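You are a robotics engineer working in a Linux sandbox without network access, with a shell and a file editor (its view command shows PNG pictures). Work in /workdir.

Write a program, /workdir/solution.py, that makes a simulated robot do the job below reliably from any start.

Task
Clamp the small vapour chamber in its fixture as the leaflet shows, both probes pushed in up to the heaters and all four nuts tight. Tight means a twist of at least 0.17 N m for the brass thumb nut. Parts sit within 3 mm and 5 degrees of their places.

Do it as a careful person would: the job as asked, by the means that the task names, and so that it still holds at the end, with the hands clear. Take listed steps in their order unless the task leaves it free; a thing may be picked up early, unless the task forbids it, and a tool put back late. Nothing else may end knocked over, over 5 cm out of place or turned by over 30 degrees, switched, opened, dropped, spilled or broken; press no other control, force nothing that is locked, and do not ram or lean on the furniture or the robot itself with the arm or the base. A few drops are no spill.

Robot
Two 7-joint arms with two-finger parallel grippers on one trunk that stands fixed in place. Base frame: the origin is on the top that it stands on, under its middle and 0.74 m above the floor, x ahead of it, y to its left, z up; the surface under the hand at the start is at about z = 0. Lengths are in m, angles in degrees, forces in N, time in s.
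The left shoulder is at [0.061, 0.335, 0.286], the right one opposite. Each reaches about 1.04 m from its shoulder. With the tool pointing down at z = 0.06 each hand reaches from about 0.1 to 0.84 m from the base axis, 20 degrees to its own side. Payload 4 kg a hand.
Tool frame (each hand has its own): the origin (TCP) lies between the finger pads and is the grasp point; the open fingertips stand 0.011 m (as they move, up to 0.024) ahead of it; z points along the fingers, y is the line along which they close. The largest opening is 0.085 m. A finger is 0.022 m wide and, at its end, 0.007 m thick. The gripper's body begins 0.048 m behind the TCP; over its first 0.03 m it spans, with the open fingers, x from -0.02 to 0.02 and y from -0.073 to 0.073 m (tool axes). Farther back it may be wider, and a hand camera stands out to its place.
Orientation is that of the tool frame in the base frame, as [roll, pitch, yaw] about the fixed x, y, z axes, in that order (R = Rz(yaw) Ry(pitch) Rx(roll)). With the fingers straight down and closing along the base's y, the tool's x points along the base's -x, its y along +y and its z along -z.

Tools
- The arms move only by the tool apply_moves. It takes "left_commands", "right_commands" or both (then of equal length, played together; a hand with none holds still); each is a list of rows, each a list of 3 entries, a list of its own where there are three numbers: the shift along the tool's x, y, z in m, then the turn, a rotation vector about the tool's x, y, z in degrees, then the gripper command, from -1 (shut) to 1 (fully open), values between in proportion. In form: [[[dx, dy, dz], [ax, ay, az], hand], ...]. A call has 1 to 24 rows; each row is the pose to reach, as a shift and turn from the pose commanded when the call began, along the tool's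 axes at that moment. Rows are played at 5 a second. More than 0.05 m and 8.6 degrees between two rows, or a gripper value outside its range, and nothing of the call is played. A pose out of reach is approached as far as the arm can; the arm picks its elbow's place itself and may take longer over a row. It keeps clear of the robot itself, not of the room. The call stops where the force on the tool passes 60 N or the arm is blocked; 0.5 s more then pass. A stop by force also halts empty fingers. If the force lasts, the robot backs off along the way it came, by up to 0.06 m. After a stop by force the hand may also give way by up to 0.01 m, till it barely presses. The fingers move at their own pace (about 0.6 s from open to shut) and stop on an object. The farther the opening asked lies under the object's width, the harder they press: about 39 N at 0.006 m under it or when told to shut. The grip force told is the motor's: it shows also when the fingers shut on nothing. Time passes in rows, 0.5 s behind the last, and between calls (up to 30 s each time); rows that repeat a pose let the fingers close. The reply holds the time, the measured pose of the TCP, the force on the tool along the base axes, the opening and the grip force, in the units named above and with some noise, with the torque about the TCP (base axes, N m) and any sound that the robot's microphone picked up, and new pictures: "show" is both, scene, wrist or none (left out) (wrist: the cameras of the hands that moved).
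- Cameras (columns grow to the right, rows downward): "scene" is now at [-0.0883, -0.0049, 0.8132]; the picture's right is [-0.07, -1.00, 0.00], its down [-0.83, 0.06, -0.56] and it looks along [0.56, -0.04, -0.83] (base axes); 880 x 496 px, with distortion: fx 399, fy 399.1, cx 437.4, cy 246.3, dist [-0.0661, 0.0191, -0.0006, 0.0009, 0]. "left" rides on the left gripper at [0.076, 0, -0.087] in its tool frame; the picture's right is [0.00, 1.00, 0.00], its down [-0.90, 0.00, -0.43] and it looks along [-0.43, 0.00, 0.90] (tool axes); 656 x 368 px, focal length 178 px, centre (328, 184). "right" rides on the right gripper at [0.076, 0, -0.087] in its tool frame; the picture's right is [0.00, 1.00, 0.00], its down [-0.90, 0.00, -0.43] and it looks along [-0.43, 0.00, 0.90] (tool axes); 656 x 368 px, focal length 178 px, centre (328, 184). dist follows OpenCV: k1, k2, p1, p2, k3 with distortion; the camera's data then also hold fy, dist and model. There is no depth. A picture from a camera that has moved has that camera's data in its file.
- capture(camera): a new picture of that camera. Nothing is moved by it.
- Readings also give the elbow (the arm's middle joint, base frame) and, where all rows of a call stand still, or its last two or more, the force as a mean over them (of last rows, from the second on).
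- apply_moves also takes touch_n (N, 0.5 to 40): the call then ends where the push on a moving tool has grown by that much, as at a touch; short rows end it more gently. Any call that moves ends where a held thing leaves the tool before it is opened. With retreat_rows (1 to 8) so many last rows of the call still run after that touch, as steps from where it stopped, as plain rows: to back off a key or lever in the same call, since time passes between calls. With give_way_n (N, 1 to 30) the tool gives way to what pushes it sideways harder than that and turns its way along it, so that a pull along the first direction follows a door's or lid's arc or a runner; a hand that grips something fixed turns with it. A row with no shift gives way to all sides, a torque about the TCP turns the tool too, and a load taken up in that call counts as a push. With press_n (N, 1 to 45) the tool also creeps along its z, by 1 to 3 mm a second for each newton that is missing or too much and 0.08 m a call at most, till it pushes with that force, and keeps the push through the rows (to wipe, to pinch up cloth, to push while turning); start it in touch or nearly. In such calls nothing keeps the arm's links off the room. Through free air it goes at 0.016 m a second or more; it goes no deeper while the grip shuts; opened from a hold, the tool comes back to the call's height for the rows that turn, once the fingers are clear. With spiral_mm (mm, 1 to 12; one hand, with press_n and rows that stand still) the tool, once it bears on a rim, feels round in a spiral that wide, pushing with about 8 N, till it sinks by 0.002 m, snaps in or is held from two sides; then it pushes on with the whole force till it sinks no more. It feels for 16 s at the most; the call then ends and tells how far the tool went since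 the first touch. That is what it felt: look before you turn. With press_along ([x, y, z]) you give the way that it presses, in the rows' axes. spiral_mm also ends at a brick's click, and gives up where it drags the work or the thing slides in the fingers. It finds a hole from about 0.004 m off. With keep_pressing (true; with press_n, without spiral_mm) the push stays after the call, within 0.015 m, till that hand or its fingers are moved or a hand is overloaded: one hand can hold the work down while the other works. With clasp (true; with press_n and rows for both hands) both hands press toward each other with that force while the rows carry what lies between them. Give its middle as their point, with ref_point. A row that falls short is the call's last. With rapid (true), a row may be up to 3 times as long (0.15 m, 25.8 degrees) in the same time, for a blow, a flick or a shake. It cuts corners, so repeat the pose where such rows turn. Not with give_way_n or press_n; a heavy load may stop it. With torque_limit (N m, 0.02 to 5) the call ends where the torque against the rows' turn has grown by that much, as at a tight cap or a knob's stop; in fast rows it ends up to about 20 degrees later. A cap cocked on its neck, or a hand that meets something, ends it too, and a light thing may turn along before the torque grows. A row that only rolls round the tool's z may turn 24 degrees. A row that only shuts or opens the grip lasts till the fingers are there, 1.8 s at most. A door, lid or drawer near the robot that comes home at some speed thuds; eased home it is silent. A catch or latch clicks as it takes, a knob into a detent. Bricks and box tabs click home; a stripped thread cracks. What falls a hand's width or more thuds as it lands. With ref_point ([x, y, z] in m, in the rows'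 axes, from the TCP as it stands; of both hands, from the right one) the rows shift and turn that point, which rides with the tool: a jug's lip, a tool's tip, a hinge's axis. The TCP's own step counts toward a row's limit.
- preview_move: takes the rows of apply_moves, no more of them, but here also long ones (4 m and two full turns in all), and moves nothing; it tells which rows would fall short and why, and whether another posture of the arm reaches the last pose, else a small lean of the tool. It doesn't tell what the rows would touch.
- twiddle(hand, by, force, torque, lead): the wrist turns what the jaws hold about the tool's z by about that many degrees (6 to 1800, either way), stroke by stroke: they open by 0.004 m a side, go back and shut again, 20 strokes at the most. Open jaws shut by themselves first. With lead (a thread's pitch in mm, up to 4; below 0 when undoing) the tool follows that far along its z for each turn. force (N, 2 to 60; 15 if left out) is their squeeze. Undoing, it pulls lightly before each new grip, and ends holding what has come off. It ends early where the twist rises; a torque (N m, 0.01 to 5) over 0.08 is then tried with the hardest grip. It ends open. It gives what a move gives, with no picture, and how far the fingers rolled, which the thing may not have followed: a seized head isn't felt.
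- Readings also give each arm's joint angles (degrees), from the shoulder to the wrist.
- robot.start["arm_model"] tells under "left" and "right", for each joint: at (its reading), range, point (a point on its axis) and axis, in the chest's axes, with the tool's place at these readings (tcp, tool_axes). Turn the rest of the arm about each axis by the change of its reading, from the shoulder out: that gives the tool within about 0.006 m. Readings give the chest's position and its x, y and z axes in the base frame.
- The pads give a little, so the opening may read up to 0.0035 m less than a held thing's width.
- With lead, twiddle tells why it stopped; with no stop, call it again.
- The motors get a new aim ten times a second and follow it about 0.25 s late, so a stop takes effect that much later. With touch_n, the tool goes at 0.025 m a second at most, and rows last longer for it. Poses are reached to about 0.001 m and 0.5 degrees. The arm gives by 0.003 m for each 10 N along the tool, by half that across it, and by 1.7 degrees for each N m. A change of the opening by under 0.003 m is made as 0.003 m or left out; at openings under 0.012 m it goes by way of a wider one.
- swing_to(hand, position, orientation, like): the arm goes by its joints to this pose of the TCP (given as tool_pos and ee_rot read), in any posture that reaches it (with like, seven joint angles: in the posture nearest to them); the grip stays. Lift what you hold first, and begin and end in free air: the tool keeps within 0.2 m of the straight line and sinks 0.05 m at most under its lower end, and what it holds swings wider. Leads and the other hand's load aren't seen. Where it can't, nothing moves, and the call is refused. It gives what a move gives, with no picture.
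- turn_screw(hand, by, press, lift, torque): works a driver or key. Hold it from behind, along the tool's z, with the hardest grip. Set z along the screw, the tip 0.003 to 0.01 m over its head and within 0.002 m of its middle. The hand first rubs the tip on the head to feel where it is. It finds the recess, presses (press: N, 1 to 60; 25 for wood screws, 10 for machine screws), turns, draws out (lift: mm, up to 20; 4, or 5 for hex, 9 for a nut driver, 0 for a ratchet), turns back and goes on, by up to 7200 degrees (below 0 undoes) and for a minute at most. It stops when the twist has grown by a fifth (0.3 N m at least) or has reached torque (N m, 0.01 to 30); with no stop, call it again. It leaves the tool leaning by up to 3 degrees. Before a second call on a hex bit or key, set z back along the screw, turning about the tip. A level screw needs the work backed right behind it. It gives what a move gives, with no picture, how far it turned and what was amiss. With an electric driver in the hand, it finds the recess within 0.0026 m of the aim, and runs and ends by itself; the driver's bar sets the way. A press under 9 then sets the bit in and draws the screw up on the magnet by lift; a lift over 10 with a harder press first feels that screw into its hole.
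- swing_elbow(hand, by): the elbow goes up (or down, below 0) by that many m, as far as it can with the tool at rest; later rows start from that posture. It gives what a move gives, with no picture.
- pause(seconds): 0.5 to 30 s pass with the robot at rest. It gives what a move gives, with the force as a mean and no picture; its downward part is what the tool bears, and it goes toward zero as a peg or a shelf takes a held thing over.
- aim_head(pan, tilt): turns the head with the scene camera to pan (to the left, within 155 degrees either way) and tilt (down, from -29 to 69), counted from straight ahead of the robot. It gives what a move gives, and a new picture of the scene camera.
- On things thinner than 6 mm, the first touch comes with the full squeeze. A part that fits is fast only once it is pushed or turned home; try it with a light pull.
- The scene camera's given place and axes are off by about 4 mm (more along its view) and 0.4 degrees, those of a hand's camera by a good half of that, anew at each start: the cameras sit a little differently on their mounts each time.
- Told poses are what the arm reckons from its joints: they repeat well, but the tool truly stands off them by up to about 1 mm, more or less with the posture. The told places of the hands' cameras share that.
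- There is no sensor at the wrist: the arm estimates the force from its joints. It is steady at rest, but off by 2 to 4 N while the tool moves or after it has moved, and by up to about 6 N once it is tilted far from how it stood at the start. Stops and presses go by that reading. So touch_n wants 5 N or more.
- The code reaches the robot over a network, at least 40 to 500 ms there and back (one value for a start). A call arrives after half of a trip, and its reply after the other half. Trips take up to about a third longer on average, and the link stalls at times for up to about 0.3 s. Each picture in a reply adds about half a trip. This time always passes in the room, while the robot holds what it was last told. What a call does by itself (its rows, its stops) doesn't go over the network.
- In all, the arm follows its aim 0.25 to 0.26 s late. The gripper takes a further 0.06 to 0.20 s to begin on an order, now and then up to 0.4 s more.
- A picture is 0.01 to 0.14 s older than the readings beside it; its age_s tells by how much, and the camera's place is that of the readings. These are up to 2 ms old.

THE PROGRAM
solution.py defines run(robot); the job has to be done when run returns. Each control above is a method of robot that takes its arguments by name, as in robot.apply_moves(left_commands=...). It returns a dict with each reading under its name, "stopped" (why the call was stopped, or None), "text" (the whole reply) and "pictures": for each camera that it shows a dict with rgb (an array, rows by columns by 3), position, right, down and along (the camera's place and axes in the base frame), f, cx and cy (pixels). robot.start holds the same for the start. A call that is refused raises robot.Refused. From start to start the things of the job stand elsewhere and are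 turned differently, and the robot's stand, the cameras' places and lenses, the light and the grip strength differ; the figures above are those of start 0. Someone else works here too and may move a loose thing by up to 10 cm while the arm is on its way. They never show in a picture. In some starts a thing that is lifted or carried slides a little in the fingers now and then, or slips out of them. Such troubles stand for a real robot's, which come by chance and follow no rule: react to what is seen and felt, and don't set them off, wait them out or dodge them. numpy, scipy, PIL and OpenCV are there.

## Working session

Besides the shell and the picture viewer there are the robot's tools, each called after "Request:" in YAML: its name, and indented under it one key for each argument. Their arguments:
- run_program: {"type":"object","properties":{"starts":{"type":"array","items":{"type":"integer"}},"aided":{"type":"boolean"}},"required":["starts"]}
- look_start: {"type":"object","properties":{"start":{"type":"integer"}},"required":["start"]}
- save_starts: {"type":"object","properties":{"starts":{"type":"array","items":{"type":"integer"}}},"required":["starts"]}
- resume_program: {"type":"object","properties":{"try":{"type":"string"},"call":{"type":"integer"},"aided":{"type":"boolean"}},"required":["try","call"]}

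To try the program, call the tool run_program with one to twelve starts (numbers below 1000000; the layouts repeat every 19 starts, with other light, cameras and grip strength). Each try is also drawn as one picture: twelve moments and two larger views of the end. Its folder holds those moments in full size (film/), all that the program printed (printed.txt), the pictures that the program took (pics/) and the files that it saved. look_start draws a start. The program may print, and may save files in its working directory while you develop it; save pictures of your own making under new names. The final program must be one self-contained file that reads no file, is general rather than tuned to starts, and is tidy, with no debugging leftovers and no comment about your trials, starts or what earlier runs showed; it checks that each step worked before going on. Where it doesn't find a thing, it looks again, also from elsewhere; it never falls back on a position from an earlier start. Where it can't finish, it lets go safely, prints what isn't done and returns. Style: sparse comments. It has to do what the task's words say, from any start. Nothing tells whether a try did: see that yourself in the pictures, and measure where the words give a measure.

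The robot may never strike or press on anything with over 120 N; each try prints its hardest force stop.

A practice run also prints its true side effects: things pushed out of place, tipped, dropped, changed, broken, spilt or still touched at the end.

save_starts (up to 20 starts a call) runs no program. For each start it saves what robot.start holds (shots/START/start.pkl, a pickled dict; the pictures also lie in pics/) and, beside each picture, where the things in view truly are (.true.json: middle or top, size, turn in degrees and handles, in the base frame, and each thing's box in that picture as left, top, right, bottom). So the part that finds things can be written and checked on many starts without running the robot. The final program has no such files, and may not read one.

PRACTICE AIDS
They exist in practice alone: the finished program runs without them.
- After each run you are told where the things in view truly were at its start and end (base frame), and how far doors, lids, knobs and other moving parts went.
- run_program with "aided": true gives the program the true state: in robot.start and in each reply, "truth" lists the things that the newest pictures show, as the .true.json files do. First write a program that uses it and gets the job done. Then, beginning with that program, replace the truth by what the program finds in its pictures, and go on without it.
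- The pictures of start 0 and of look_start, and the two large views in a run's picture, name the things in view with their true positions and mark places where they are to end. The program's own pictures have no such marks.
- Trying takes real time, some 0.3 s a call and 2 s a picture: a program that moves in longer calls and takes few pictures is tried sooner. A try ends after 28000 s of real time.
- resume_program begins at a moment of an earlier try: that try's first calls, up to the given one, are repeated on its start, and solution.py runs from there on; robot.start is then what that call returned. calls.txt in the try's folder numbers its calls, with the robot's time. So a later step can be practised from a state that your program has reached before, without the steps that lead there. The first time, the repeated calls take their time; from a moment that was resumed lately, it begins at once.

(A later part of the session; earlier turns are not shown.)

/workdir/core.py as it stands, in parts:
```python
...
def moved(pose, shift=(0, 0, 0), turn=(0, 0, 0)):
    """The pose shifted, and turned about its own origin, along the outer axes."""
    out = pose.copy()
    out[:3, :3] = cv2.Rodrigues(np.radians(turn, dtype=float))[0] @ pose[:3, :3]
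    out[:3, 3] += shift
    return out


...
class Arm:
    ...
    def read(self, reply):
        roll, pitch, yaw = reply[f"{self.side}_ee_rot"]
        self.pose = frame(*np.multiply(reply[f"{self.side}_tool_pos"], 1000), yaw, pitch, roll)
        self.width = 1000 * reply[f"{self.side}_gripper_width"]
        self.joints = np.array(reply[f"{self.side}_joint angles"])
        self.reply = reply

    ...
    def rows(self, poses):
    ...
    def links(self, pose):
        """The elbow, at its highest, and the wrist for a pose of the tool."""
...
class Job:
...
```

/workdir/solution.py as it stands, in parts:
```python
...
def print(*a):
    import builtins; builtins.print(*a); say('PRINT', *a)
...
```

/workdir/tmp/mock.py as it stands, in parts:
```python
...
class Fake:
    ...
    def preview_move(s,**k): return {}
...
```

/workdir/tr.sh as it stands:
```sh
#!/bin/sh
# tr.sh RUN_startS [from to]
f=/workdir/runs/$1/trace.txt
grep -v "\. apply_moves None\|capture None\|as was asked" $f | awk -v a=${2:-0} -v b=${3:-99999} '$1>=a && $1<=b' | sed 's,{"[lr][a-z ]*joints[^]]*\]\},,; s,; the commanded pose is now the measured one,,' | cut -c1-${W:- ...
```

```bash
cd /workdir && grep "leant" runs/0*/trace.txt | cut -c1-230; grep -l "leant\|hardest" runs/0*/printed.txt runs/0*/calls.txt 2>/dev/null; W=170 ./tr.sh 033_start304 92 140 | grep -v "aim_head" | cut -c1-200;  grep "^ 10[0-9] \|^ 12[0-9] " runs/033_start304/trace.txt | cut -c1-250 | grep -v "plan\|study"
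```

```text
runs/017_start6/trace.txt:  53   88.6   . apply_moves stopped in row 6 (right hand): the arm was blocked (hand on something outside); the commanded pose is now the measured one {'the right wrist leant on something, up to 17 N': ''
runs/017_start6/trace.txt:  55   90.6   . apply_moves stopped in row 4 (right hand): the arm was blocked; the commanded pose is now the measured one {'the right wrist leant on something, up to 48 N': '', 'hardest press of base, tr
runs/033_start304/trace.txt: 106  189.1   . apply_moves None {'the right upper arm leant on something, up to 41 N': '', 'hardest press of base, trunk or arm so far': '41 N'} [0.8863, -0.1237, 0.0349] [0.8, -0.6, -0.3] [0.04, -0.03
runs/033_start304/trace.txt: 107  190.6   . apply_moves None {'the right upper arm leant on something, up to 41 N': '', 'hardest press of base, trunk or arm so far': '41 N'} [0.8858, -0.1237, 0.0346] [0.8, -0.7, -0.4] [0.03, 0.02,
runs/033_start304/trace.txt: 108  192.1   . apply_moves None {'the right upper arm leant on something, up to 41 N': '', 'hardest press of base, trunk or arm so far': '41 N'} [0.8802, -0.1235, 0.042] [1.5, 0.6, -0.9] [-0.1, 0.04, 0
runs/033_start304/trace.txt: 109  193.8   . apply_moves None {'the right upper arm leant on something, up to 20 N': '', 'hardest press of base, trunk or arm so far': '41 N'} [0.8611, -0.1185, 0.0706] [1.5, 1.0, -1.2] [-0.11, -0.12
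runs/033_start304/trace.txt: 127  224.2   . apply_moves None {'the right upper arm leant on something, up to 39 N': '', 'hardest press of base, trunk or arm so far': '41 N'} [0.8831, -0.1227, 0.0369] [1.1, -1.3, -0.7] [0.13, 0.13,
runs/033_start304/trace.txt: 128  225.4   . apply_moves None {'the right upper arm leant on something, up to 41 N': '', 'hardest press of base, trunk or arm so far': '41 N'} [0.8835, -0.1233, 0.0369] [1.0, -1.4, -0.9] [-0.06, -0.0
runs/033_start304/trace.txt: 129  227.2   . apply_moves None {'the right upper arm leant on something, up to 41 N': '', 'hardest press of base, trunk or arm so far': '41 N'} [0.8768, -0.1224, 0.0435] [2.5, -1.9, -0.7] [0.15, 0.11,
runs/033_start304/trace.txt: 130  228.8   . apply_moves None {'the right upper arm leant on something, up to 24 N': '', 'hardest press of base, trunk or arm so far': '41 N'} [0.8582, -0.1167, 0.0722] [2.6, 0.5, -0.2] [-0.03, -0.12
runs/033_start305/trace.txt: 267  379.5   . apply_moves None {'the right upper arm leant on something, up to 50 N': '', 'hardest press of base, trunk or arm so far': '49 N'} [0.6892, 0.0365, 0.0438] [0.2, 0.4, -1.9] [-0.3, 0.01, -
  92  162.5 glance [839.9 131.4   0.6] -> None 
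  92  162.5 plan <L c18.3 heater[925.5 -45.3  11.5] y73 t0 s0.80 p1.3 w20 t45,45 via[690.2 104.1  12.1]y-180t0> 
  95  167.5 plan <R c16.9 heater[ 896.2 -125.9   11.5] y73 t0 s0.82 p1.0 w20 t30,30 via[ 690.9 -165.9   12.1]y-225t0> 
 106  189.1 feel [ 4.1 -1.2 -4.4  0.1  0.3 -0. ] F[0.8, -0.6, -0.3] 
 106  189.1 TROUBLE in take the fingers met something above the heater
 106  189.1 PRINT Trying again: the fingers met something above the heater.
 118  203.2 study heater [ 898.5 -127.3   18. ] F[ 60. 386.  12.]t0 s0.61 TRUTH [ 60. 384.  11.]t0 
 118  203.2 plan <R c18.3 heater[ 895.9 -128.7   12.1] y-196 t0 s0.77 p1.0S w20 t30,30 via[630.  103.9  12.1]y0t0> 
 125  217.9 agrees True heater[ 896.6 -128.    12.1] y-195 t0 s0.45 p1.0S 
 127  224.2 feel [-3.9  1.6 -4.5 -0.1 -0.4  0.1] F[1.1, -1.3, -0.7] 
 127  224.2 TROUBLE in take the fingers met something above the heater
 127  224.2 PRINT Trying again: the fingers met something above the heater.
 134  241.5   . swing_to None {'hardest press of base, trunk or arm so far': '41 N'} [0.4303, -0.5604, 0.3704] [0.4, 1.0, -0.8] [-0.26, 0.02, 0.07] 0.0853
 134  241.5   . swing_to {'hand': 'right', 'position': [0.43, -0.56, 0.37], 'orientation': [180.0, 0.0, -30.000000000000018], 'like': [np.float64(-31.185568902339284), 20
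 134  241.5 straighten R -> True 
 106  189.1   . apply_moves None {'the right upper arm leant on something, up to 41 N': '', 'hardest press of base, trunk or arm so far': '41 N'} [0.8863, -0.1237, 0.0349] [0.8, -0.6, -0.3] [0.04, -0.03, 0.33] 0.03
 106  189.1 feel [ 4.1 -1.2 -4.4  0.1  0.3 -0. ] F[0.8, -0.6, -0.3] 
 106  189.1 TROUBLE in take the fingers met something above the heater
 106  189.1 PRINT Trying again: the fingers met something above the heater.
 107  190.6   . apply_moves None {'the right upper arm leant on something, up to 41 N': '', 'hardest press of base, trunk or arm so far': '41 N'} [0.8858, -0.1237, 0.0346] [0.8, -0.7, -0.4] [0.03, 0.02, 0.14] 0.0352
 108  192.1   . apply_moves None {'the right upper arm leant on something, up to 41 N': '', 'hardest press of base, trunk or arm so far': '41 N'} [0.8802, -0.1235, 0.042] [1.5, 0.6, -0.9] [-0.1, 0.04, 0.06] 0.0352
 109  193.8   . apply_moves None {'the right upper arm leant on something, up to 20 N': '', 'hardest press of base, trunk or arm so far': '41 N'} [0.8611, -0.1185, 0.0706] [1.5, 1.0, -1.2] [-0.11, -0.12, 0.1] 0.0352
 120  213.2   . apply_moves None {'hardest press of base, trunk or arm so far': '41 N'} [0.7265, -0.1502, 0.0773] [0.6, 0.6, 1.4] [-0.07, 0.08, 0.13] 0.0552
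 121  216.8   . apply_moves None {'hardest press of base, trunk or arm so far': '41 N'} [0.8576, -0.1195, 0.0724] [0.8, -1.1, -0.8] [0.08, -0.01, 0.28] 0.0552
 122  217.9   . apply_moves None {'hardest press of base, trunk or arm so far': '41 N'} [0.8578, -0.1174, 0.0717] [0.8, -0.8, -0.9] [0.06, -0.17, 0.23] 0.0552
 125  217.9 agrees True heater[ 896.6 -128.    12.1] y-195 t0 s0.45 p1.0S 
 126  221.2   . apply_moves None {'hardest press of base, trunk or arm so far': '41 N'} [0.862, -0.1175, 0.0654] [0.3, 0.4, -1.1] [-0.2, -0.18, 0.31] 0.0304
 127  224.2   . apply_moves None {'the right upper arm leant on something, up to 39 N': '', 'hardest press of base, trunk or arm so far': '41 N'} [0.8831, -0.1227, 0.0369] [1.1, -1.3, -0.7] [0.13, 0.13, 0.18] 0.0304
 127  224.2 feel [-3.9  1.6 -4.5 -0.1 -0.4  0.1] F[1.1, -1.3, -0.7] 
 127  224.2 TROUBLE in take the fingers met something above the heater
 127  224.2 PRINT Trying again: the fingers met something above the heater.
 128  225.4   . apply_moves None {'the right upper arm leant on something, up to 41 N': '', 'hardest press of base, trunk or arm so far': '41 N'} [0.8835, -0.1233, 0.0369] [1.0, -1.4, -0.9] [-0.06, -0.04, 0.31] 0.0352
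 129  227.2   . apply_moves None {'the right upper arm leant on something, up to 41 N': '', 'hardest press of base, trunk or arm so far': '41 N'} [0.8768, -0.1224, 0.0435] [2.5, -1.9, -0.7] [0.15, 0.11, 0.33] 0.0352
```

```bash
cd /workdir && python - <<'E'
s='''
np.set_printoptions(precision=1, suppress=True, linewidth=200)
def run(robot):
    r=robot.start
    print(r['text'][:1500])
    r['arm_model']=dict(left=dict(point=[0,[.0607,.3353,0]]),right=dict(point=[0,[.0607,-.3353,0]]))
    j=Job(robot); arm=j.arms[1]
    print(arm.joints,r['right_elbow'],arm.links(arm.pose))
    robot.aim_head(pan=-45,tilt=45)
    print(robot.preview_move(**arm.rows([moved(arm.aim,50*Z)]))['text'])
    r=robot.swing_elbow(hand='right',by=0.3); print(r['text'][:900])
    robot.capture(camera='scene')
'''
open('solution.py','w').write(open('core.py').read()+s)
E
```

```text
(no output)
```

Request:
resume_program:
  try: "033_start305"
  call: 267

```text
start 305: the program ran to its end; ended at 384 s after 4 calls; force stops 0; side effects: stack sink is still touched; picture: runs/034_start305/film.png
truly, at the start (base frame, m): heater cradle middle [0.729, 0.073, 0.009], turned 151.0 degrees; copper heater middle [0.552, 0.145, 0.012], turned 167.0 degrees; thermocouple probe middle [0.103, -0.103, 0.008], turned 53.0 degrees; copper heater middle [0.594, 0.097, 0.012], turned 172.0 degrees; thermocouple probe middle [0.338, 0.168, 0.008], turned -141.0 degrees; small vapour chamber middle [0.744, -0.017, 0.002], turned 170.0 degrees; flanged heat sink middle [0.866, -0.177, 0.016], turned -165.0 degrees; spacer sleeve middle [0.425, 0.151, 0.013], turned -55.0 degrees; spacer sleeve middle [0.18, -0.262, 0.013], turned 103.0 degrees; spacer sleeve middle [0.465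, 0.079, 0.013], turned -25.0 degrees; spacer sleeve middle [0.388, -0.139, 0.013], turned 25.0 degrees; brass thumb nut middle [0.175, -0.191, 0.009], turned -107.0 degrees; brass thumb nut middle [0.524, -0.175, 0.009], turned -121.0 degrees; brass thumb nut middle [0.219, -0.073, 0.009], turned 109.0 degrees; brass thumb nut middle [0.342, -0.159, 0.009], turned -80.0 degrees; test stack leaflet middle [0.522, -0.317, 0.133], turned -180.0 degrees
truly, at the end (base frame, m): heater cradle middle [0.511, -0.07, 0.021], turned -180.0 degrees; copper heater middle [0.491, -0.071, 0.03], turned 90.0 degrees; thermocouple probe middle [0.491, -0.021, 0.02], turned -180.0 degrees; copper heater middle [0.53, -0.071, 0.03], turned -180.0 degrees; thermocouple probe middle [0.53, -0.021, 0.02], turned -180.0 degrees; small vapour chamber middle [0.503, -0.07, 0.043], turned 180.0 degrees; flanged heat sink middle [0.69, 0.043, 0.025], turned -90.0 degrees; spacer sleeve middle [0.425, 0.151, 0.013], turned -55.0 degrees; spacer sleeve middle [0.18, -0.262, 0.013], turned 103.0 degrees; spacer sleeve middle [0.465, 0.079, 0.013], turned -25.0 degrees; spacer sleeve middle [0.388, -0.139, 0.013], turned 25.0 degrees; brass thumb nut middle [0.175, -0.191, 0.009], turned -107.0 degrees; brass thumb nut middle [0.524, -0.175, 0.009], turned -121.0 degrees; brass thumb nut middle [0.219, -0.073, 0.009], turned 109.0 degrees; brass thumb nut middle [0.342, -0.159, 0.009], turned -80.0 degrees; test stack leaflet middle [0.523, -0.29, 0.133], turned -179.0 degrees
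time: 379.5
left_tool_pos: [0.4307, 0.56, 0.3701]
left_ee_rot: [179.8, 0.1, 30.0]
left_force: [0.9, 0.9, 0.4]
left_moment: [-0.31, 0.12, 0.11]
left_gripper_width: 0.0208
left_finger_force: 0.1
left_joint angles: [-13.7, 17.5, 26.8, 75.4, -8.0, 89.1, 9.5]
left_elbow: [0.1841, 0.3663, 0.686]
right_tool_pos: [0.689, 0.0364, 0.0438]
right_ee_rot: [-179.9, -29.9, 89.9]
right_force: [0.2, 0.4, -1.9]
right_moment: [-0.3, 0.01, -0.06]
right_gripper_width: 0.05
right_finger_force: 35.7
right_joint angles: [0.7, 78.0, -60.7, 49.7, 36.0, 57.6, 56.1]
right_elbow: [0.47, -0.3329, 0.3791]
right joints allow a turn about the tool's z of: [260.0, -130.0]
the right upper arm leant on something, up to 50 N
chest position: [0.0001, 0.0001, 0.2858]
chest axes: [[1.0, 0.0, -0.0001], [0.0, 1.0, 0.0], [0.0001, 0.0, 1.0]]
head pan, tilt: [-26.6, 58.7]
hardest press of base, trunk or arm so far: 49 N
[  0.7  78.  -60.7  49.7  36.   57.6  56.1] [0.47, -0.3329, 0.3791] (array([ 424.9, -209.2,  455.1]), array([ 689.3, -117.9,  312.1]))
every row is in reach
time: 383.9
left_tool_pos: [0.4307, 0.56, 0.3701]
left_ee_rot: [179.8, 0.1, 30.0]
left_force: [0.9, 1.0, 0.5]
left_moment: [-0.33, 0.11, 0.12]
left_gripper_width: 0.0208
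left_finger_force: 0.1
left_joint angles: [-13.7, 17.5, 26.8, 75.4, -8.0, 89.1, 9.5]
left_elbow: [0.1841, 0.3663, 0.686]
right_tool_pos: [0.6899, 0.0365, 0.0445]
right_ee_rot: [-179.9, -30.0, 89.8]
right_force: [-0.1, -0.7, -4.1]
right_moment: [0.13, 0.0, -0.12]
right_gripper_width: 0.05
right_finger_force: 35.5
right_joint angles: [15.0, 66.7, -9.6, 50.8, -24.0, 55.4, 84.2]
right_elbow: [0.434, -0.2352, 0.4541]
right hand out of reach, approached as far as the arm can: row 1
chest position: [0.0001, 0.0001, 0.2858]
chest axes: [[1.0, 0.0, -0.0001], [0.0, 1.0, 0.0], [0.0001, 0.0, 1.0]]
head pan, tilt: [-45.0, 45.0]
hardest press of base, trunk or arm so far: 49 N
```

Request:
resume_program:
  try: "033_start304"
  call: 106

```text
start 304: the program ran to its end; ended at 193 s after 4 calls; force stops 0; side effects: test stack leaflet is still touched; picture: runs/035_start304/film.png
truly, at the start (base frame, m): heater cradle middle [0.624, 0.157, 0.009], turned -161.0 degrees; copper heater middle [0.693, -0.185, 0.012], turned 174.0 degrees; thermocouple probe middle [0.349, 0.038, 0.008], turned 49.0 degrees; copper heater middle [0.925, -0.048, 0.012], turned 72.0 degrees; thermocouple probe middle [0.192, -0.032, 0.008], turned -65.0 degrees; small vapour chamber middle [0.683, 0.009, 0.002], turned -152.0 degrees; flanged heat sink middle [0.788, -0.274, 0.016], turned -72.0 degrees; spacer sleeve middle [0.214, 0.123, 0.013], turned -36.0 degrees; spacer sleeve middle [0.211, 0.048, 0.013], turned -14.0 degrees; spacer sleeve middle [0.521, 0.115, 0.013], turned -80.0 degrees; spacer sleeve middle [0.395, 0.148, 0.013], turned -21.0 degrees; brass thumb nut middle [0.162, -0.209, 0.009], turned 17.0 degrees; brass thumb nut middle [0.146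, -0.107, 0.009], turned 130.0 degrees; brass thumb nut middle [0.231, -0.131, 0.009], turned -53.0 degrees; brass thumb nut middle [0.291, -0.108, 0.009], turned -14.0 degrees; test stack leaflet middle [0.42, -0.272, 0.133], turned 180.0 degrees
truly, at the end (base frame, m): heater cradle middle [0.51, -0.07, 0.021], turned -180.0 degrees; copper heater middle [0.53, -0.069, 0.03], turned -180.0 degrees; thermocouple probe middle [0.349, 0.038, 0.008], turned 49.0 degrees; copper heater middle [0.895, -0.128, 0.012], turned 73.0 degrees; thermocouple probe middle [0.192, -0.032, 0.008], turned -65.0 degrees; small vapour chamber middle [0.683, 0.009, 0.002], turned -152.0 degrees; flanged heat sink middle [0.788, -0.274, 0.016], turned -72.0 degrees; spacer sleeve middle [0.214, 0.123, 0.013], turned -36.0 degrees; spacer sleeve middle [0.211, 0.048, 0.013], turned -14.0 degrees; spacer sleeve middle [0.521, 0.115, 0.013], turned -80.0 degrees; spacer sleeve middle [0.395, 0.148, 0.013], turned -21.0 degrees; brass thumb nut middle [0.162, -0.209, 0.009], turned 17.0 degrees; brass thumb nut middle [0.146, -0.107, 0.009], turned 130.0 degrees; brass thumb nut middle [0.231, -0.131, 0.009], turned -53.0 degrees; brass thumb nut middle [0.291, -0.108, 0.009], turned -14.0 degrees
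time: 189.1
left_tool_pos: [0.4308, 0.56, 0.3709]
left_ee_rot: [179.9, 0.0, 29.9]
left_force: [1.2, 1.7, -0.8]
left_moment: [-0.18, 0.17, 0.05]
left_gripper_width: 0.0552
left_finger_force: 0.0
left_joint angles: [-20.3, 16.8, 16.9, 75.1, -4.9, 88.7, 6.7]
left_elbow: [0.1741, 0.378, 0.6879]
right_tool_pos: [0.8862, -0.1237, 0.0349]
right_ee_rot: [-179.9, -30.3, -16.7]
right_force: [0.8, -0.6, -0.3]
right_moment: [0.04, -0.03, 0.33]
right_gripper_width: 0.03
right_finger_force: 0.1
right_joint angles: [18.6, 79.7, -10.3, 21.8, 32.7, 56.5, -47.9]
right_elbow: [0.454, -0.203, 0.362]
right joints allow a turn about the tool's z of: [130.0, -220.0]
the right upper arm leant on something, up to 41 N
chest position: [-0.0, 0.0001, 0.2859]
chest axes: [[1.0, 0.0, 0.0003], [0.0, 1.0, -0.0005], [-0.0003, 0.0005, 1.0]]
head pan, tilt: [0.0, 45.0]
hardest press of base, trunk or arm so far: 41 N
[ 18.6  79.7 -10.3  21.8  32.7  56.5 -47.9] [0.454, -0.203, 0.362] (array([ 448. , -188.5,  361.2]), array([736.5, -79.3, 302.1]))
every row is in reach
time: 192.3
left_tool_pos: [0.4308, 0.56, 0.371]
left_ee_rot: [179.9, 0.0, 29.9]
left_force: [1.1, 1.6, -0.6]
left_moment: [-0.16, 0.16, 0.05]
left_gripper_width: 0.0552
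left_finger_force: 0.0
left_joint angles: [-20.3, 16.8, 16.9, 75.1, -4.9, 88.7, 6.7]
left_elbow: [0.1741, 0.378, 0.6879]
right_tool_pos: [0.8855, -0.1243, 0.0344]
right_ee_rot: [180.0, -30.3, -16.7]
right_force: [0.7, -0.6, -0.2]
right_moment: [0.09, 0.05, 0.32]
right_gripper_width: 0.03
right_finger_force: 0.1
right_joint angles: [18.5, 79.6, -10.3, 22.2, 32.7, 56.3, -48.0]
right_elbow: [0.4539, -0.204, 0.3629]
right hand out of reach, approached as far as the arm can: row 1
the right upper arm leant on something, up to 40 N
chest position: [-0.0, 0.0001, 0.2859]
chest axes: [[1.0, 0.0, 0.0003], [0.0, 1.0, -0.0004], [-0.0003, 0.0004, 1.0]]
head pan, tilt: [-45.0, 45.0]
hardest press of base, trunk or arm so far: 41 N
```

```bash
cd /workdir; wc -l src/*.py; ls runs | tail -20
```

```text
   291 src/a_geometry.py
   461 src/b_vision.py
   178 src/b_wstudy.py
   214 src/c_motion.py
   196 src/d_plan.py
   179 src/e_bench.py
   609 src/f_job.py
  2128 total
031_start207
031_start208
031_start209
031_start210
031_start211
032_start205
033_start205
033_start208
033_start209
033_start300
033_start301
033_start302
033_start303
033_start304
033_start305
033_start306
033_start307
033_start308
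034_start305
035_start304
```

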